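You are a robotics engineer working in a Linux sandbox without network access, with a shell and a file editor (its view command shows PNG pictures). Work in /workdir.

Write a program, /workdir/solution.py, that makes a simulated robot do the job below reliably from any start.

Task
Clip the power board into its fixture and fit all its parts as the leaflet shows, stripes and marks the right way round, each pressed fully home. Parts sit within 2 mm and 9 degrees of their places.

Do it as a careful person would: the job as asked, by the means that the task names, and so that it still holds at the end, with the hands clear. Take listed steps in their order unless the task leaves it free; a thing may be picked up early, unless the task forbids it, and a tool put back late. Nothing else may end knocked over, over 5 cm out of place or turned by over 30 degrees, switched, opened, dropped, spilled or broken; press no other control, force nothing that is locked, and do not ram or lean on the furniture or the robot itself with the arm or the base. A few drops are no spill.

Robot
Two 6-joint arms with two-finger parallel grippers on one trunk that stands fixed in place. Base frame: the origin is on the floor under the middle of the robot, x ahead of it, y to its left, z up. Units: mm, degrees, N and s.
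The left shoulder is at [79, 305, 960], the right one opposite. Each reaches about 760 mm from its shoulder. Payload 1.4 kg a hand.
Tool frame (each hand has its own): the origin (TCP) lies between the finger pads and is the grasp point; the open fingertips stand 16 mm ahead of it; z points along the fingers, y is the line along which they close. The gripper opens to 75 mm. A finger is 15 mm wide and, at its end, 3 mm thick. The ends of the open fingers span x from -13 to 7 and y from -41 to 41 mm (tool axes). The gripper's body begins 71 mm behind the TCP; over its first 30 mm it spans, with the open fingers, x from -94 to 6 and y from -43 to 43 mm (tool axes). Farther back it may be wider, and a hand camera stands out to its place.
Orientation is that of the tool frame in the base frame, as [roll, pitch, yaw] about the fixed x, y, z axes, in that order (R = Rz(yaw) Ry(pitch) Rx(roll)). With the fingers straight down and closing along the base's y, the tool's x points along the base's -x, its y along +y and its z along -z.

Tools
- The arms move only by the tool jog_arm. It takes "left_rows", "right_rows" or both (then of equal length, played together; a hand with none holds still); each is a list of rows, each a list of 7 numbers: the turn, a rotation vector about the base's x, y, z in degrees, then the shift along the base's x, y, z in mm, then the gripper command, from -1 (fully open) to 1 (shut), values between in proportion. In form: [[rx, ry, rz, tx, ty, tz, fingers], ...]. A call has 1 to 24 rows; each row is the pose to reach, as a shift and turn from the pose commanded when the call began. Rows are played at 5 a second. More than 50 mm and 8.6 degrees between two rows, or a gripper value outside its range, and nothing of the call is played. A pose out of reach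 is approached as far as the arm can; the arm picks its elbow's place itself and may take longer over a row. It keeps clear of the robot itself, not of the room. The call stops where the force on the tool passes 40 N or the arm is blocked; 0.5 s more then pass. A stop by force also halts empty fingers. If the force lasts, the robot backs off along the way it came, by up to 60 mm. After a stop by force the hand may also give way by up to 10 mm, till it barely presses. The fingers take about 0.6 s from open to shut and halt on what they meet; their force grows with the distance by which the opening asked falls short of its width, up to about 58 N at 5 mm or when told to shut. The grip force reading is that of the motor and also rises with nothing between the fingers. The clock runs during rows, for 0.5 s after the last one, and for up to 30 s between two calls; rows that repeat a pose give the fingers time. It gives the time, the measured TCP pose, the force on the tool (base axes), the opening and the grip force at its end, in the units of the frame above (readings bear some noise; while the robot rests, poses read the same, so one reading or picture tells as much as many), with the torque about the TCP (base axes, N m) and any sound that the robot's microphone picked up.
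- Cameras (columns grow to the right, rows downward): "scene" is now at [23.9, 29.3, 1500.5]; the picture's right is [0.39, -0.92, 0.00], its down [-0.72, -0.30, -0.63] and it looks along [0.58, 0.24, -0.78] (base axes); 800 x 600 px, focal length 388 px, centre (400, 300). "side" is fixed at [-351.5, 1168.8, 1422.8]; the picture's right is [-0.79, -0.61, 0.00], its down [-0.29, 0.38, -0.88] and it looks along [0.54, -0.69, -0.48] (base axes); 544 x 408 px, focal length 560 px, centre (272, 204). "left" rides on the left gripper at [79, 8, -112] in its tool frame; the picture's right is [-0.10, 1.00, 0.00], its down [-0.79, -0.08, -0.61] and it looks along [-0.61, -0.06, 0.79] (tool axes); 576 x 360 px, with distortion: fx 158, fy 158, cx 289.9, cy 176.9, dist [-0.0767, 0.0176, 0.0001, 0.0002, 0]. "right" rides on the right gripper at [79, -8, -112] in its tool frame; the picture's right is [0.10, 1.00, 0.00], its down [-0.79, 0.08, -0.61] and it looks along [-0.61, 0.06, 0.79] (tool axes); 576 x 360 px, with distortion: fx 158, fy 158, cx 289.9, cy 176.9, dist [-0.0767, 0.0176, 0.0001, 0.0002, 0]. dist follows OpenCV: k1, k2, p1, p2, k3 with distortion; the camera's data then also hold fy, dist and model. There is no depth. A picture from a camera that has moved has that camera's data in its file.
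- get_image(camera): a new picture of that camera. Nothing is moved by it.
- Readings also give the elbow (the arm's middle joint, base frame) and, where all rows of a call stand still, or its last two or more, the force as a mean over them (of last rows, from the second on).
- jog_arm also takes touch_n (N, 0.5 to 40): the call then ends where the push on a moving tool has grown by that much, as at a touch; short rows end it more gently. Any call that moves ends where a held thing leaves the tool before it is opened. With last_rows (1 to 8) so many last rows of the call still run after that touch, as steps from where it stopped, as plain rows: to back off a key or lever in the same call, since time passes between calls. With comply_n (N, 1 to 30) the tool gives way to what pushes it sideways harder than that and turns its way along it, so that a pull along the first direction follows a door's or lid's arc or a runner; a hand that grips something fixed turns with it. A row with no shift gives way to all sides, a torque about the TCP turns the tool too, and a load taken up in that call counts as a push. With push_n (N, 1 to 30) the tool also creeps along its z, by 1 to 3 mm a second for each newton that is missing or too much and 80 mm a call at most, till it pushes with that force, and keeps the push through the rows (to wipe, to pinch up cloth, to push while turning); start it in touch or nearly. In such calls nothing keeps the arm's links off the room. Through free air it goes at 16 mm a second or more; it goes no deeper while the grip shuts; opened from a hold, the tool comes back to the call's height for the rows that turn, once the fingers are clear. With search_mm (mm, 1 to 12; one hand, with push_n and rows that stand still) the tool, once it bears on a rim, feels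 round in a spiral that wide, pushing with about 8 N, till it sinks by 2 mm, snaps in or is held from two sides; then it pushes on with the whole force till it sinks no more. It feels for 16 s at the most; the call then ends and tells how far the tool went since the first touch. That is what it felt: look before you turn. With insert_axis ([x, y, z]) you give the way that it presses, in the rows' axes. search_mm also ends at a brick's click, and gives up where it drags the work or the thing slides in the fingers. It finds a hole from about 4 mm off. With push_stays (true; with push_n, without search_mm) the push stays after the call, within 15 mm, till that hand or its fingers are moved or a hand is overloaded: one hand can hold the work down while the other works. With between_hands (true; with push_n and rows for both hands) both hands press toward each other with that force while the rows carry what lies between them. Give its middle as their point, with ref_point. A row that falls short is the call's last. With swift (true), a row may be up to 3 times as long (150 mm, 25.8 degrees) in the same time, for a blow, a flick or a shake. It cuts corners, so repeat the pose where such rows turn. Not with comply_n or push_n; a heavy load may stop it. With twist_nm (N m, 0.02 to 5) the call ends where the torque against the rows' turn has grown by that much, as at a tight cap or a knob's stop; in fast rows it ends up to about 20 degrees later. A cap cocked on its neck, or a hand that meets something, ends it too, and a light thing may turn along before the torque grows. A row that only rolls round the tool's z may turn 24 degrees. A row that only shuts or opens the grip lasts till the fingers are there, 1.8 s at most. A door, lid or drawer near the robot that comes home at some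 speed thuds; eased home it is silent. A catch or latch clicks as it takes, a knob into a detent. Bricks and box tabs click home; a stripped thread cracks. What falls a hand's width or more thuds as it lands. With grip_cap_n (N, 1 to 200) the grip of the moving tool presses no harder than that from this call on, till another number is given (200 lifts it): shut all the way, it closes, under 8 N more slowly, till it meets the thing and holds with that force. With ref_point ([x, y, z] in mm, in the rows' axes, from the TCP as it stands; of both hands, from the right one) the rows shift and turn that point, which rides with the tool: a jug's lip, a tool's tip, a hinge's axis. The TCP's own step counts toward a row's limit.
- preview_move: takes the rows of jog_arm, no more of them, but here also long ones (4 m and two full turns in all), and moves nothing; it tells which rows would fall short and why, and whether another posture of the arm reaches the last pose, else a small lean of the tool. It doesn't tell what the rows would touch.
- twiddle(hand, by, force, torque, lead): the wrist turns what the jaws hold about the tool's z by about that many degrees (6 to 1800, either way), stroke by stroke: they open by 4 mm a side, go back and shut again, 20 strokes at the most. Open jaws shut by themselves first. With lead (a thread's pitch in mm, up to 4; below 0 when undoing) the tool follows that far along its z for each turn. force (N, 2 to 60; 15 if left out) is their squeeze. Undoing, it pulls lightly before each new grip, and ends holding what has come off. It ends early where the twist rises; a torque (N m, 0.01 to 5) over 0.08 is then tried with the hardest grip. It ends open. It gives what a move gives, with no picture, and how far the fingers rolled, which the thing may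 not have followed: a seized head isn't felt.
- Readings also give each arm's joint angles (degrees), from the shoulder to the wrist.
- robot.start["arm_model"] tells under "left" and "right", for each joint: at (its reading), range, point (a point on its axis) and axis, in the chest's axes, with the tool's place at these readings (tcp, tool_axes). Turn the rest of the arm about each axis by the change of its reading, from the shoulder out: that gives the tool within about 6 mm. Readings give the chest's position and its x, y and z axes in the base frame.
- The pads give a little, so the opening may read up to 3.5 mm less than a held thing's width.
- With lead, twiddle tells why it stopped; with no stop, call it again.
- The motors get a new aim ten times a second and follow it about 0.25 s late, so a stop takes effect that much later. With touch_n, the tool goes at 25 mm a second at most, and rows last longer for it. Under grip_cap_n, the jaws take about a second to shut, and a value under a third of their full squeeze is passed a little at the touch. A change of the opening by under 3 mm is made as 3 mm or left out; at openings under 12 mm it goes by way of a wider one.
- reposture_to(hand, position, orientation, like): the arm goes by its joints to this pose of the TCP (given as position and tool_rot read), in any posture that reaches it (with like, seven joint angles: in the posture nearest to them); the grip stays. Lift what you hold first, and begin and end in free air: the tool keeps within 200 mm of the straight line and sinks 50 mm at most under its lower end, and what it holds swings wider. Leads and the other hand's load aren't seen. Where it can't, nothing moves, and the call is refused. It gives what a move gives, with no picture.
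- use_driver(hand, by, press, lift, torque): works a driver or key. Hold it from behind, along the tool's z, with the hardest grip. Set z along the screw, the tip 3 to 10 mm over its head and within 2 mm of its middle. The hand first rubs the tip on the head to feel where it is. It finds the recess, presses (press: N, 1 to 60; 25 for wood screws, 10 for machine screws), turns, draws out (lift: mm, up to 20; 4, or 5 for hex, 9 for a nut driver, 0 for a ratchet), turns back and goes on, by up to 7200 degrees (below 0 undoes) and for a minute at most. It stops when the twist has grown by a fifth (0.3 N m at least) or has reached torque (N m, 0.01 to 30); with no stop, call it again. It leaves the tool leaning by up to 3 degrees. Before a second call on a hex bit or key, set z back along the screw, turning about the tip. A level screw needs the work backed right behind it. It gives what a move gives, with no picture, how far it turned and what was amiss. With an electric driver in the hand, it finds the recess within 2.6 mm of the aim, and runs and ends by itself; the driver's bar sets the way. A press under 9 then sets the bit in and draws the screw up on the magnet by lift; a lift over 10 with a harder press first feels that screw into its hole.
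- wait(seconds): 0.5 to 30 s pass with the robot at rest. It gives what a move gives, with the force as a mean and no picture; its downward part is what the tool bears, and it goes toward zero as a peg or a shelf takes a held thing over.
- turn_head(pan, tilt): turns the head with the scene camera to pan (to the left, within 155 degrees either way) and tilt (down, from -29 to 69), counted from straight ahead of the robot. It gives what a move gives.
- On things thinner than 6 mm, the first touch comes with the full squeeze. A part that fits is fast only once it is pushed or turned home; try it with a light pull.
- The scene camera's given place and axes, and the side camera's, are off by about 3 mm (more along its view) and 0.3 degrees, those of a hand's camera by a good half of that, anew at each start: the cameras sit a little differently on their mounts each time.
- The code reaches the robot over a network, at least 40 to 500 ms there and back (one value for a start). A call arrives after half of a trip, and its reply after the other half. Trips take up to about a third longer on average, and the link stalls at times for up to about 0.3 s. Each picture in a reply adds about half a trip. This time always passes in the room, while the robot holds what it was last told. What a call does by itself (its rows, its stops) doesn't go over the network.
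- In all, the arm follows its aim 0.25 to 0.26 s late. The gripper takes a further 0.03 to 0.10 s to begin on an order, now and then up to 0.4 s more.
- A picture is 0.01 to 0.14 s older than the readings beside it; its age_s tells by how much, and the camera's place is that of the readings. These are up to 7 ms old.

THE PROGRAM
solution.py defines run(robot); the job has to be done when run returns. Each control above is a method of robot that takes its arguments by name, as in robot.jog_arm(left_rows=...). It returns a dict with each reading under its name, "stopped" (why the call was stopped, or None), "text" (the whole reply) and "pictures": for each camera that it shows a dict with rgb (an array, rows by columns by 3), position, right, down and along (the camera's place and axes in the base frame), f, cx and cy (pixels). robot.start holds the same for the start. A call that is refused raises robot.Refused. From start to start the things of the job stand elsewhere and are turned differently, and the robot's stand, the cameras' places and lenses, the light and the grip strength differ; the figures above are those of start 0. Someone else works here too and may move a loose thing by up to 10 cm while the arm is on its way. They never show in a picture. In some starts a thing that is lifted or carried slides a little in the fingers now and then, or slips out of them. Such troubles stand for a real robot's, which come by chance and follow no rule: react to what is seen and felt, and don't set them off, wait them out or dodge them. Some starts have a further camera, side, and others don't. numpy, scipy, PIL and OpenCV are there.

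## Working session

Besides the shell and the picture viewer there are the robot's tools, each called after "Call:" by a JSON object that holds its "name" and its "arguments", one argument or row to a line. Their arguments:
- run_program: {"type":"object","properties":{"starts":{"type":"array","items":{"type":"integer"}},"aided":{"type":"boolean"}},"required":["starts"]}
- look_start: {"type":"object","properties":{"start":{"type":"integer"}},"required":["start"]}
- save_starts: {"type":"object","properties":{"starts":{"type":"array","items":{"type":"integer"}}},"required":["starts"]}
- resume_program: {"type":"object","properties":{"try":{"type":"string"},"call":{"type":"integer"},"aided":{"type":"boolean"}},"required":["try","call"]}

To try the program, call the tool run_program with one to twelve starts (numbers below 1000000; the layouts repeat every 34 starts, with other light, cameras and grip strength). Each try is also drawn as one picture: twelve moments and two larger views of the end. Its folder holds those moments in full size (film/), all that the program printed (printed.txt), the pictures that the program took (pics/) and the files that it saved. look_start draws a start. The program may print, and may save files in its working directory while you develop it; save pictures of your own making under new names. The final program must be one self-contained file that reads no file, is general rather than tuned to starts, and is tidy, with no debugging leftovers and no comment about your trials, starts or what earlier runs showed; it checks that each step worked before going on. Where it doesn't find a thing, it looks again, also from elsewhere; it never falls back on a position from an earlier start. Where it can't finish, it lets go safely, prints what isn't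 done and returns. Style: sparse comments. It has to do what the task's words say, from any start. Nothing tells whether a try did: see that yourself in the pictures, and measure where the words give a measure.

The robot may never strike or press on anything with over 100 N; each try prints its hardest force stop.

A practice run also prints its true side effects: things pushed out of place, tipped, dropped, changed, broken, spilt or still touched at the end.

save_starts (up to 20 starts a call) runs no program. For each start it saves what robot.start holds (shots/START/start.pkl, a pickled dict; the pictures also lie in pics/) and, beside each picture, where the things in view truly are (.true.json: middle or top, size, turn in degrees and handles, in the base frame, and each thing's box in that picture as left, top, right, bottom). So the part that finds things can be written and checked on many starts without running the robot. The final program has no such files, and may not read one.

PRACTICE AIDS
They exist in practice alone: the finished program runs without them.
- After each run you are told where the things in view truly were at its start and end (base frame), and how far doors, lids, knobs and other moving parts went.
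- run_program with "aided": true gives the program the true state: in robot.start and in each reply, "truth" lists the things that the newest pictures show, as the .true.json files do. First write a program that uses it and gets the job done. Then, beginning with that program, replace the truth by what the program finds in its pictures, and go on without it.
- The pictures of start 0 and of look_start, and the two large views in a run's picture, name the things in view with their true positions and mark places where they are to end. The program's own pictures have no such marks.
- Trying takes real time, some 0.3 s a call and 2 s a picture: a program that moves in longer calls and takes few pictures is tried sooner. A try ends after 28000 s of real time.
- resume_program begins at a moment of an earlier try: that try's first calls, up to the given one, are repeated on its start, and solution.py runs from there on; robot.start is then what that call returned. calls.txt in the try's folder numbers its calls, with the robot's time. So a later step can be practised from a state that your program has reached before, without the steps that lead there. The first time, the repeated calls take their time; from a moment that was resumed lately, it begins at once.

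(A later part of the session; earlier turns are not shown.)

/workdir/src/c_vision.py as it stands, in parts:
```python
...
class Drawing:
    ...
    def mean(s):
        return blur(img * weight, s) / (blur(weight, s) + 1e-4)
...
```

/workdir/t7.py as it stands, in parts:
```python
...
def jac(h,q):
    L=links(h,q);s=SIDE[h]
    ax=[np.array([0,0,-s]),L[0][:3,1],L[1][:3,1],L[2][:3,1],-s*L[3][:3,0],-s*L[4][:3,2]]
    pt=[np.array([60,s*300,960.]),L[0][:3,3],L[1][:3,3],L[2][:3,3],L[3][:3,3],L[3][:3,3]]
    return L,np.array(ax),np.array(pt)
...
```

View /workdir/v/a.png

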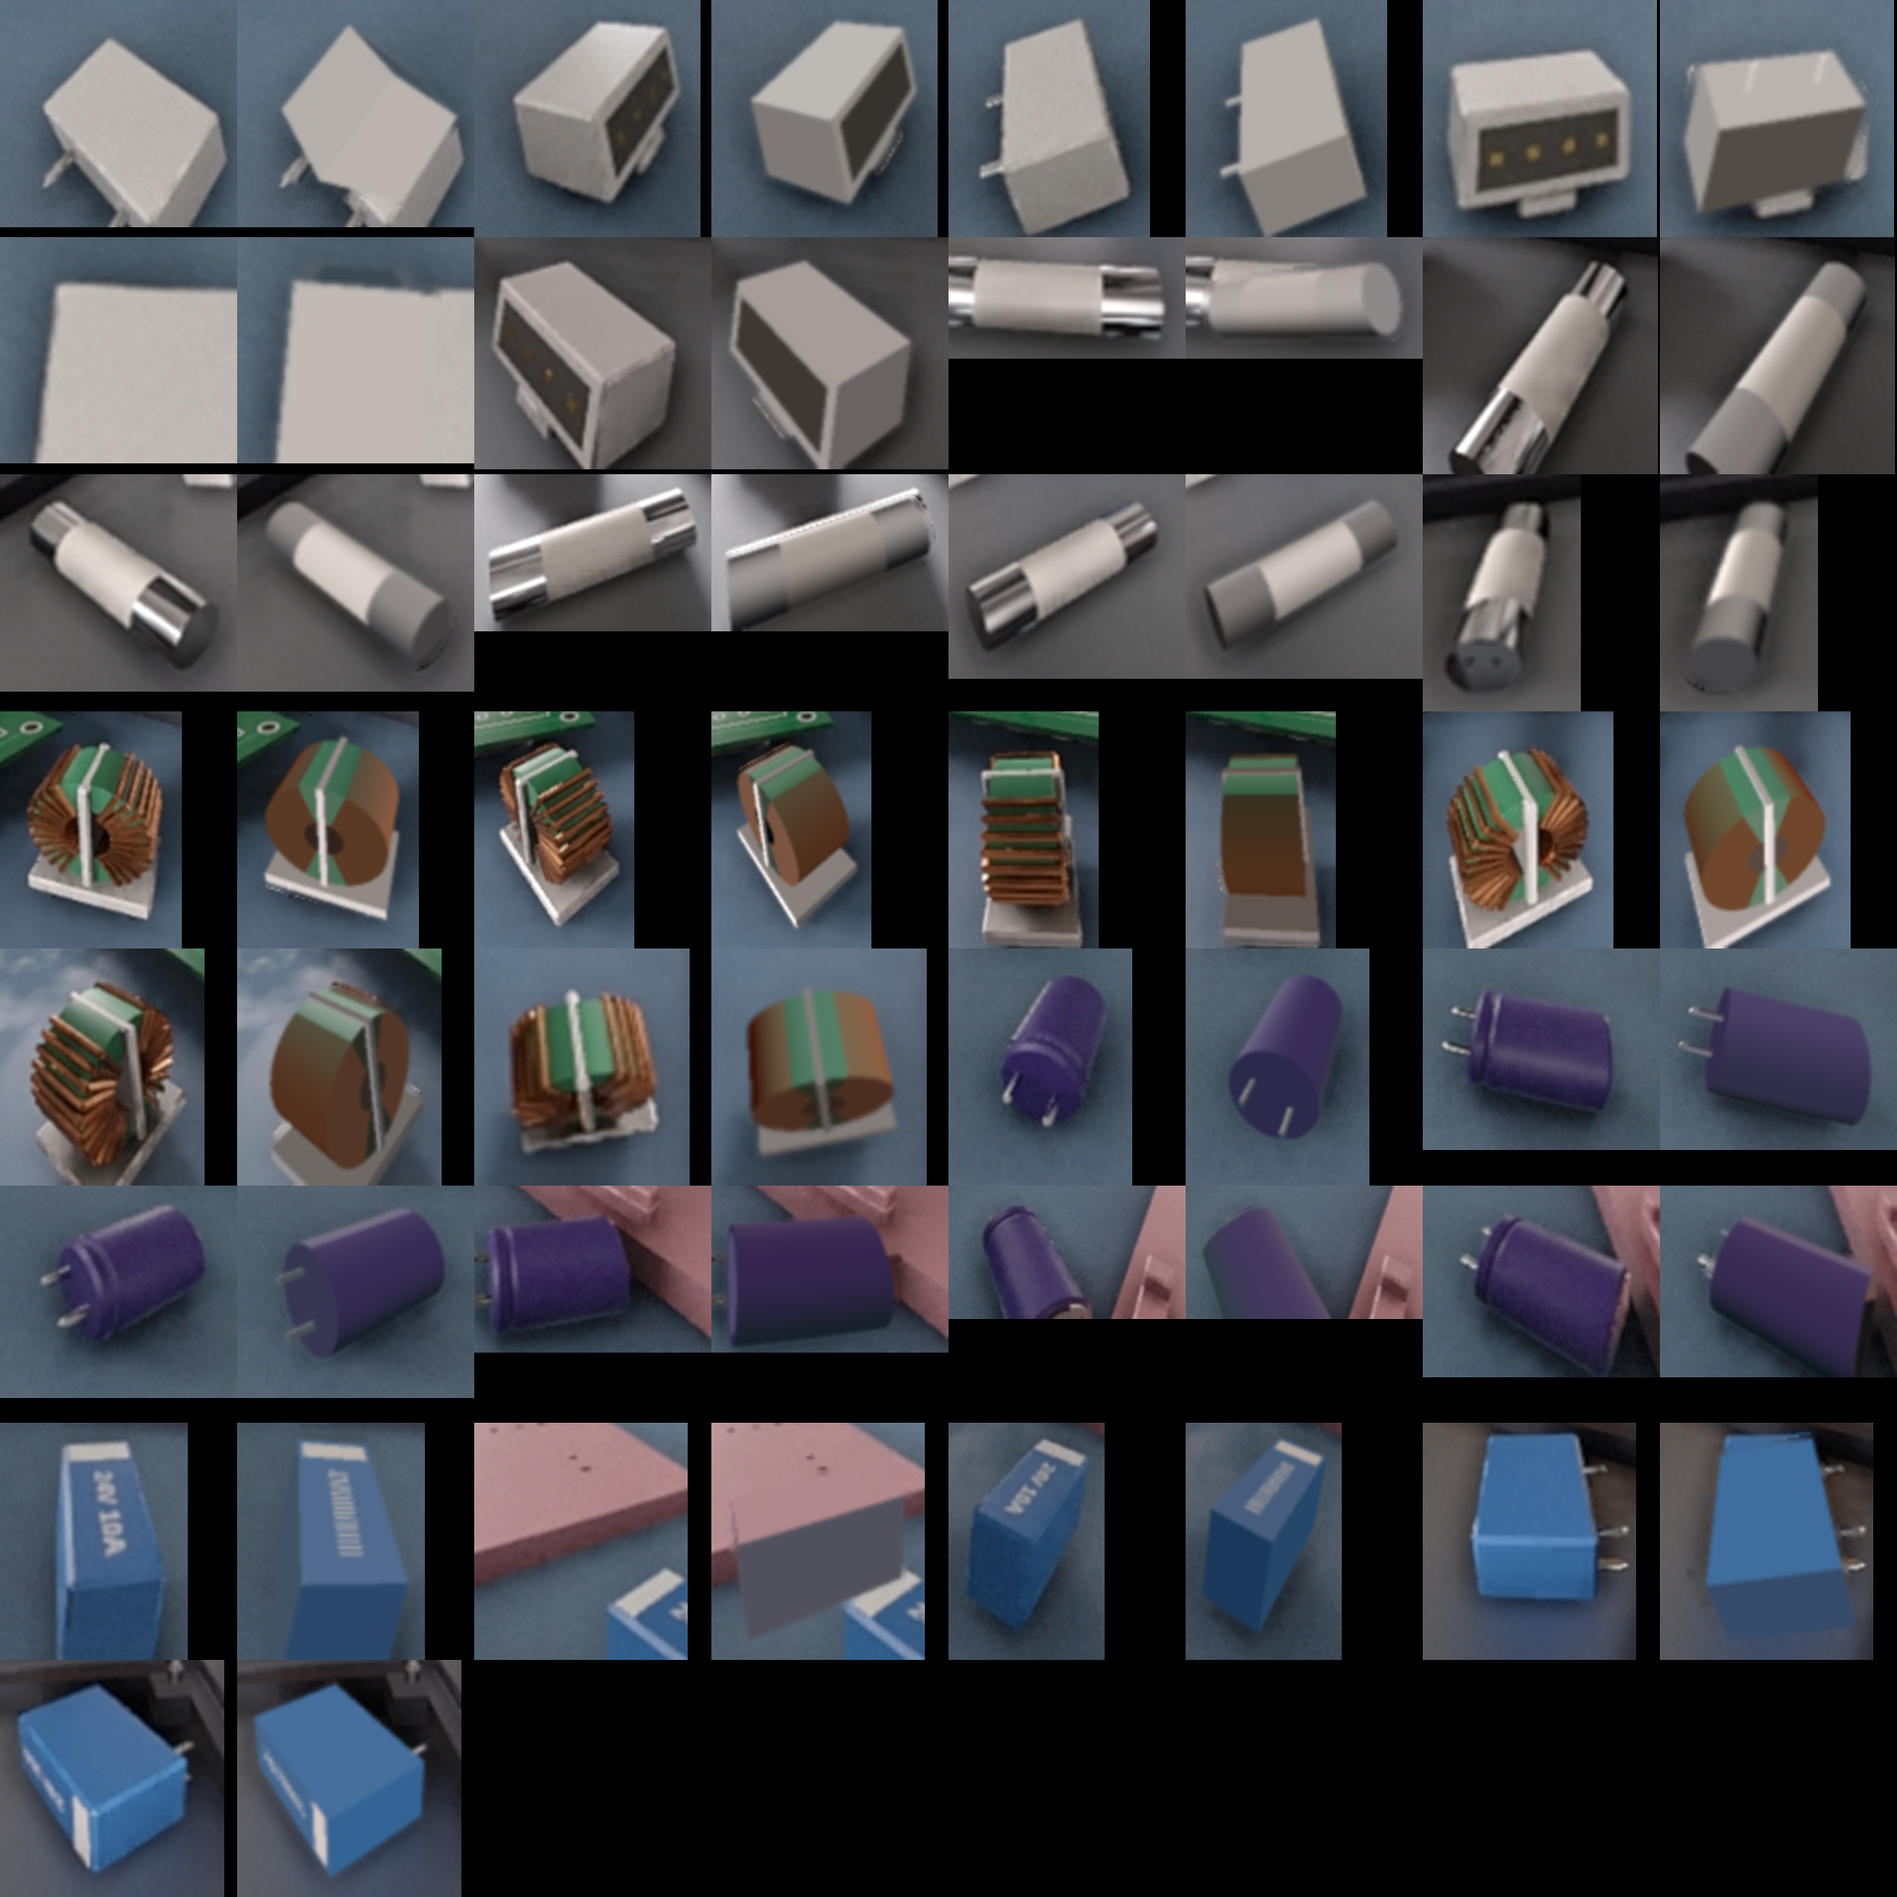

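```bash
cd /workdir && cat > t11.py <<'E'
from t7 import *
for r in (22,7,12):
    L=pickle.load(open(f'runs/009_start{r}/log.pkl','rb'))
    for h in SIDE:
        l=[x for x in L if x[0]==h]; c=deg([x[2] for x in l]); q=deg([x[3] for x in l]); lag=c-q; dq=np.diff(q,axis=0); dc=np.diff(c,axis=0)
        tau=[]
        for x in l:
            Lk,ax,pt=jac(h,x[3]);p=Lk[4][:3,3]; tau.append([ax[j]@(np.cross(p-pt[j],x[4])/1000+x[5]) for j in range(6)])
        tau=np.array(tau)
        print(r,h,'dt',round(np.diff([x[6] for x in l]).min(),2),'K Nm/rad',np.array([np.polyfit(rad(lag[:,j]),tau[:,j],1)[0] for j in range(6)]).round(1),'off',np.array([np.polyfit(rad(lag[:,j]),tau[:,j],1)[1] for j in range(6)]))
        for s in (1,-1):
            m=(dq*s>.07)
            print('   lag',s,np.array([lag[1:][m[:,j],j].mean() for j in range(6)]),'sd',np.array([lag[1:][m[:,j],j].std() for j in range(6)]),'stuck max',np.array([(s*lag[1:][abs(dq[:,j])<.07,j]).max(initial=0) for j in range(6)]))
        if r==7 and h=='left':
            for j in (0,1,2,3): print(j,[(float(round(a,2)),float(round(b,2)),float(round(d,2))) for a,b,d in zip(dc[:22,j],dq[:,j],lag[1:,j])])
E
OMP_NUM_THREADS=1 python t11.py | tail -n +5
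```

```text
22 left dt 1.1 K Nm/rad [-11.3  -3.6 -33.7   5.8  -0.3  -1.5] off [-0.02  0.02 -0.12 -0.01  0.01  0.  ]
   lag 1 [0.28 0.84 0.15 0.3  0.33 0.21] sd [0.1  0.19 0.19 0.16 0.15 0.23] stuck max [0.28 0.   0.1  0.39 0.62 0.34]
   lag -1 [-0.25 -0.97 -0.43 -0.27 -0.25 -0.26] sd [0.11 0.16 0.33 0.24 0.16 0.13] stuck max [0.26 1.07 0.94 0.66 0.48 0.3 ]
22 right dt 1.1 K Nm/rad [  1.4  -4.9 -21.1 -12.5  -1.   -1.4] off [-0.02  0.04 -0.05  0.05  0.01  0.  ]
   lag 1 [0.2  0.69 0.09 0.36 0.33 0.22] sd [0.06 0.15 0.23 0.24 0.12 0.13] stuck max [0.41 0.87 0.01 0.23 0.   0.18]
   lag -1 [-0.2  -0.92 -0.57 -0.09 -0.33 -0.28] sd [0.05 0.13 0.26 0.23 0.23 0.13] stuck max [0.31 0.92 0.29 0.59 0.45 0.46]
7 left dt 1.0 K Nm/rad [-13.8  -3.3 -26.   10.6  -1.4  -1.7] off [ 0.02 -0.01 -0.06 -0.05 -0.    0.  ]
   lag 1 [0.22 0.75 0.23 0.15 0.33 0.37] sd [0.07 0.16 0.26 0.23 0.12 0.14] stuck max [0.3  0.58 0.47 0.67 0.39 0.32]
   lag -1 [-0.26 -0.97 -0.38 -0.32 -0.29 -0.29] sd [0.07 0.16 0.34 0.38 0.26 0.17] stuck max [0.29 1.01 0.98 0.   0.39 0.51]
0 [(0.1, -0.0, 0.2), (-0.8, -0.32, -0.28), (-0.05, -0.2, -0.13), (-0.05, 0.04, -0.22), (0.65, 0.28, 0.16), (0.8, 0.63, 0.32), (0.1, 0.14, 0.28), (0.05, 0.15, 0.18), (-0.8, -0.27, -0.34), (-0.2, -0.18, -0.36), (1.0, 0.32, 0.32), (0.8, 0.84, 0.27), (0.2, 0.2, 0.27), (0.1, 0.22, 0.15), (0.2, 0.05, 0.3), (0.05, 0.21, 0.14), (0.4, 0.23, 0.31), (0.8, 0.71, 0.39), (0.2, 0.38, 0.22), (0.05, 0.02, 0.24), (0.8, 0.9, 0.15), (-1.4, -0.97, -0.28)]
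1 [(-0.1, -0.13, -1.15), (-0.2, -0.44, -0.91), (-0.05, -0.12, -0.84), (1.9, 0.15, 0.91), (0.1, 0.45, 0.57), (-1.9, -0.17, -1.16), (-0.8, -1.21, -0.76), (-0.8, -0.64, -0.91), (1.85, 0.15, 0.79), (0.05, 0.2, 0.64), (-1.85, -0.13, -1.08), (-0.1, -0.39, -0.79), (-0.1, -0.18, -0.71), (2.0, 0.64, 0.65), (0.4, 0.2, 0.85), (-1.9, -0.04, -1.01), (2.6, 0.88, 0.71), (0.2, 0.19, 0.73), (-1.9, -0.11, -1.06), (-0.8, -0.56, -1.31), (-0.05, -0.51, -0.85), (-0.2, -0.25, -0.8)]
2 [(0.4, -0.1, 0.32), (0.05, 0.32, 0.05), (0.1, 0.02, 0.13), (0.8, 0.29, 0.64), (0.05, 0.3, 0.39), (0.1, 0.07, 0.42), (0.1, 0.32, 0.2), (0.8, 0.68, 0.32), (0.4, 0.63, 0.09), (0.8, 0.38, 0.5), (0.4, 0.36, 0.54), (0.8, 1.05, 0.29), (0.05, 0.36, -0.01), (0.2, 0.03, 0.16), (0.4, 0.64, -0.09), (0.05, -0.08, 0.04), (0.8, 0.36, 0.48), (-2.0, -0.72, -0.8), (-0.2, -0.41, -0.58), (-0.1, -0.77, 0.09), (-0.4, 0.08, -0.39), (-0.8, -0.31, -0.89)]
3 [(0.05, 0.12, -0.21), (-1.8, -1.26, -0.75), (-0.8, -1.12, -0.43), (1.1, 0.6, 0.07), (-1.4, -0.52, -0.81), (-0.8, -1.0, -0.61), (1.1, 0.19, 0.3), (-1.1, -0.39, -0.42), (1.05, 0.36, 0.28), (0.05, 0.05, 0.28), (-1.1, -0.32, -0.5), (1.8, 0.65, 0.65), (0.8, 1.05, 0.4), (-1.05, -0.55, -0.1), (-0.2, -0.35, 0.05), (-0.1, 0.18, -0.23), (1.1, 0.59, 0.28), (0.1, 0.25, 0.13), (0.05, 0.08, 0.09), (0.1, 0.47, -0.27), (0.4, -0.13, 0.26), (0.2, 0.03, 0.44)]
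7 right dt 1.0 K Nm/rad [-16.   -1.8 -23.3  -6.9  -1.2  -1.9] off [ 0.03  0.04 -0.02 -0.03 -0.01 -0.  ]
   lag 1 [0.28 0.69 0.28 0.11 0.39 0.29] sd [0.07 0.16 0.16 0.23 0.15 0.1 ] stuck max [0.31 0.92 0.53 0.66 0.54 0.37]
   lag -1 [-0.25 -1.01 -0.36 -0.28 -0.48 -0.26] sd [0.09 0.15 0.32 0.29 0.14 0.11] stuck max [0.23 0.93 0.87 0.91 0.31 0.26]
12 left dt 0.9 K Nm/rad [ -8.9  -8.8 -22.9 -11.6   1.8  -1. ] off [ 0.03  0.   -0.01 -0.04 -0.01  0.  ]
   lag 1 [0.21 0.77 0.23 0.17 0.27 0.26] sd [0.08 0.19 0.27 0.19 0.11 0.15] stuck max [0.22 0.89 0.59 0.01 0.56 0.4 ]
   lag -1 [-0.22 -0.92 -0.47 -0.32 -0.31 -0.32] sd [0.08 0.26 0.34 0.29 0.13 0.14] stuck max [0.29 1.06 0.62 0.25 0.36 0.27]
12 right dt 0.9 K Nm/rad [ -5.4   1.8 -18.4  -9.5  -4.8  -2.3] off [ 0.03 -0.03 -0.06  0.01 -0.01  0.  ]
   lag 1 [0.22 0.63 0.15 0.39 0.38 0.42] sd [0.13 0.22 0.29 0.24 0.12 0.14] stuck max [0.41 0.91 0.75 0.18 0.63 0.52]
   lag -1 [-0.28 -0.9  -0.56 -0.12 -0.34 -0.23] sd [0.09 0.17 0.47 0.35 0.12 0.19] stuck max [0.44 0.   0.61 0.   0.33 0.41]
```

```bash
cd /workdir && ls && cat src/a_geometry.py
```

```text
__pycache__
build.py
cal.pkl
crop.py
dev.py
geo.py
kin.py
lib.py
mont.py
ortho.py
pics
rot.py
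runs
shots
solution.py
src
start0
t1.py
t10.py
t11.py
t2.py
t3.py
t4.py
t5.py
t6.py
t7.py
t8.py
t9.py
tab.py
tune.py
v
vz.py
"""Clips the power board into its fixture and fits its parts as the leaflet shows."""
import itertools
import math
from dataclasses import dataclass, field
from functools import cached_property

import cv2
import numpy as np
from scipy.spatial import ConvexHull
from scipy.spatial.transform import Rotation

cv2.setNumThreads(1)

TABLE = 740.0
SIDE = {"left": 1, "right": -1}
OTHER = {"left": "right", "right": "left"}
UP = np.array([0.0, 0.0, 1.0])
rad, deg, norm = np.radians, np.degrees, np.linalg.norm


# ---------------------------------------------------------------- geometry

def rx(a):
    c, s = math.cos(a), math.sin(a)
    return np.array([[1, 0, 0], [0, c, -s], [0, s, c]])


def ry(a):
    c, s = math.cos(a), math.sin(a)
    return np.array([[c, 0, s], [0, 1, 0], [-s, 0, c]])


def rz(a):
    c, s = math.cos(a), math.sin(a)
    return np.array([[c, -s, 0], [s, c, 0], [0, 0, 1]])


def pose(R=None, p=(0, 0, 0)):
    T = np.eye(4)
    if R is not None:
        T[:3, :3] = R
    T[:3, 3] = p
    return T


def inv(T):
    return pose(T[:3, :3].T, -T[:3, :3].T @ T[:3, 3])


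def apply(T, P):
    return np.asarray(P) @ T[:3, :3].T + T[:3, 3]


def shifted(T, d):
    return pose(T[:3, :3], T[:3, 3] + d)


def rotvec(R):
    return cv2.Rodrigues(np.ascontiguousarray(R, float))[0].ravel()


def rotation(v):
    return cv2.Rodrigues(np.ascontiguousarray(v, float))[0]


def twist(v):
    return pose(rotation(v[3:]), v[:3])


def untwist(T):
    return np.r_[T[:3, 3], Rotation.from_matrix(T[:3, :3]).as_rotvec()]


def skew(p):
    return np.array([[0, -p[2], p[1]], [p[2], 0, -p[0]], [-p[1], p[0], 0]])


def adjoint(T):
    R = T[:3, :3]
    return np.block([[R, skew(T[:3, 3]) @ R], [np.zeros((3, 3)), R]])


def spread(shift, turn, frame=None):
    """Covariance of a pose, from deviations (mm, degrees) in a frame that is given in the pose's own."""
    C = np.diag(np.r_[np.broadcast_to(shift, 3), rad(np.broadcast_to(turn, 3))] ** 2)
    return C if frame is None else adjoint(frame) @ C @ adjoint(frame).T


def unit(v):
    return np.asarray(v, float) / max(norm(v), 1e-9)


def angle(A, B):
    return deg(math.acos(np.clip((np.trace(A[:3, :3].T @ B[:3, :3]) - 1) / 2, -1, 1)))


def heading(T):
    return math.atan2(T[1, 0], T[0, 0])


def aim(yaw, lean, roll=0.0):
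    """Tool orientation: its camera looks toward yaw, and the fingers lean that way from straight down."""
    return rz(rad(yaw)) @ rx(rad(roll)) @ ry(rad(180 - lean))


# ---------------------------------------------------------------- arm

LIMITS = rad([[-148, 173], [-88, 118], [28, 175], [-88, 88], [-88, 88], [-118, 118]])
UPPER, FORE, BEND = 264.0, math.hypot(245, 60), math.atan2(60, 245)
FLANGE = np.array([44, 0, 166.3])


def links(hand, q):
    """Frames at the shoulder, the elbow, the wrist's two joints and the TCP."""
    s = SIDE[hand]
    R = rz(-s * q[0])
    shoulder = pose(R @ ry(q[1]), [60, s * 300, 960] + R @ [20, 0, 0])
    elbow = shoulder @ pose(ry(q[2]), [0, 0, UPPER])
    wrist = elbow @ pose(ry(q[3]), [-60, 0, 245])
    swivel = wrist @ pose(rx(-s * q[4]), [0, 0, 74])
    R = rz(-s * q[5])
    return shoulder, elbow, wrist, swivel, swivel @ pose(R, R @ FLANGE)


def forward(hand, q):
    return links(hand, q)[-1]


def inverse(hand, T):
    s, R = SIDE[hand], T[:3, :3]
    w = T[:3, 3] - R @ FLANGE - (60, s * 300, 960)
    turn = math.atan2(w[1], w[0])
    M = rz(-turn) @ R
    pitch = math.atan2(M[0, 2], M[2, 2]) % (2 * math.pi)
    r = math.hypot(w[0], w[1]) - 20 - 74 * math.sin(pitch)
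    z = w[2] - 74 * math.cos(pitch)
    c = (r * r + z * z - UPPER ** 2 - FORE ** 2) / (2 * UPPER * FORE)
    if abs(c) > 1:
        return None
    bend = math.acos(c)
    lift = math.atan2(r, z) - math.atan2(FORE * math.sin(bend), UPPER + FORE * c)
    return np.array([-s * turn, lift, bend + BEND, pitch - lift - bend - BEND,
                     s * math.asin(max(-1, min(1, M[1, 2]))), -s * math.atan2(M[1, 0], M[1, 1])])


def slack(q):
    """Degrees to the nearest joint limit."""
    return -99.0 if q is None else deg(min((q - LIMITS[:, 0]).min(), (LIMITS[:, 1] - q).min()))


def mount(hand):
    """The hand camera in the tool frame."""
    s = SIDE[hand]
    along, right = unit([-0.6088, -0.0598 * s, 0.791]), unit([-0.0598 * s, 0.6088, 0])
    return pose(np.stack([right, np.cross(along, right), along], 1), [78.6, 7.4 * s, -112])
```

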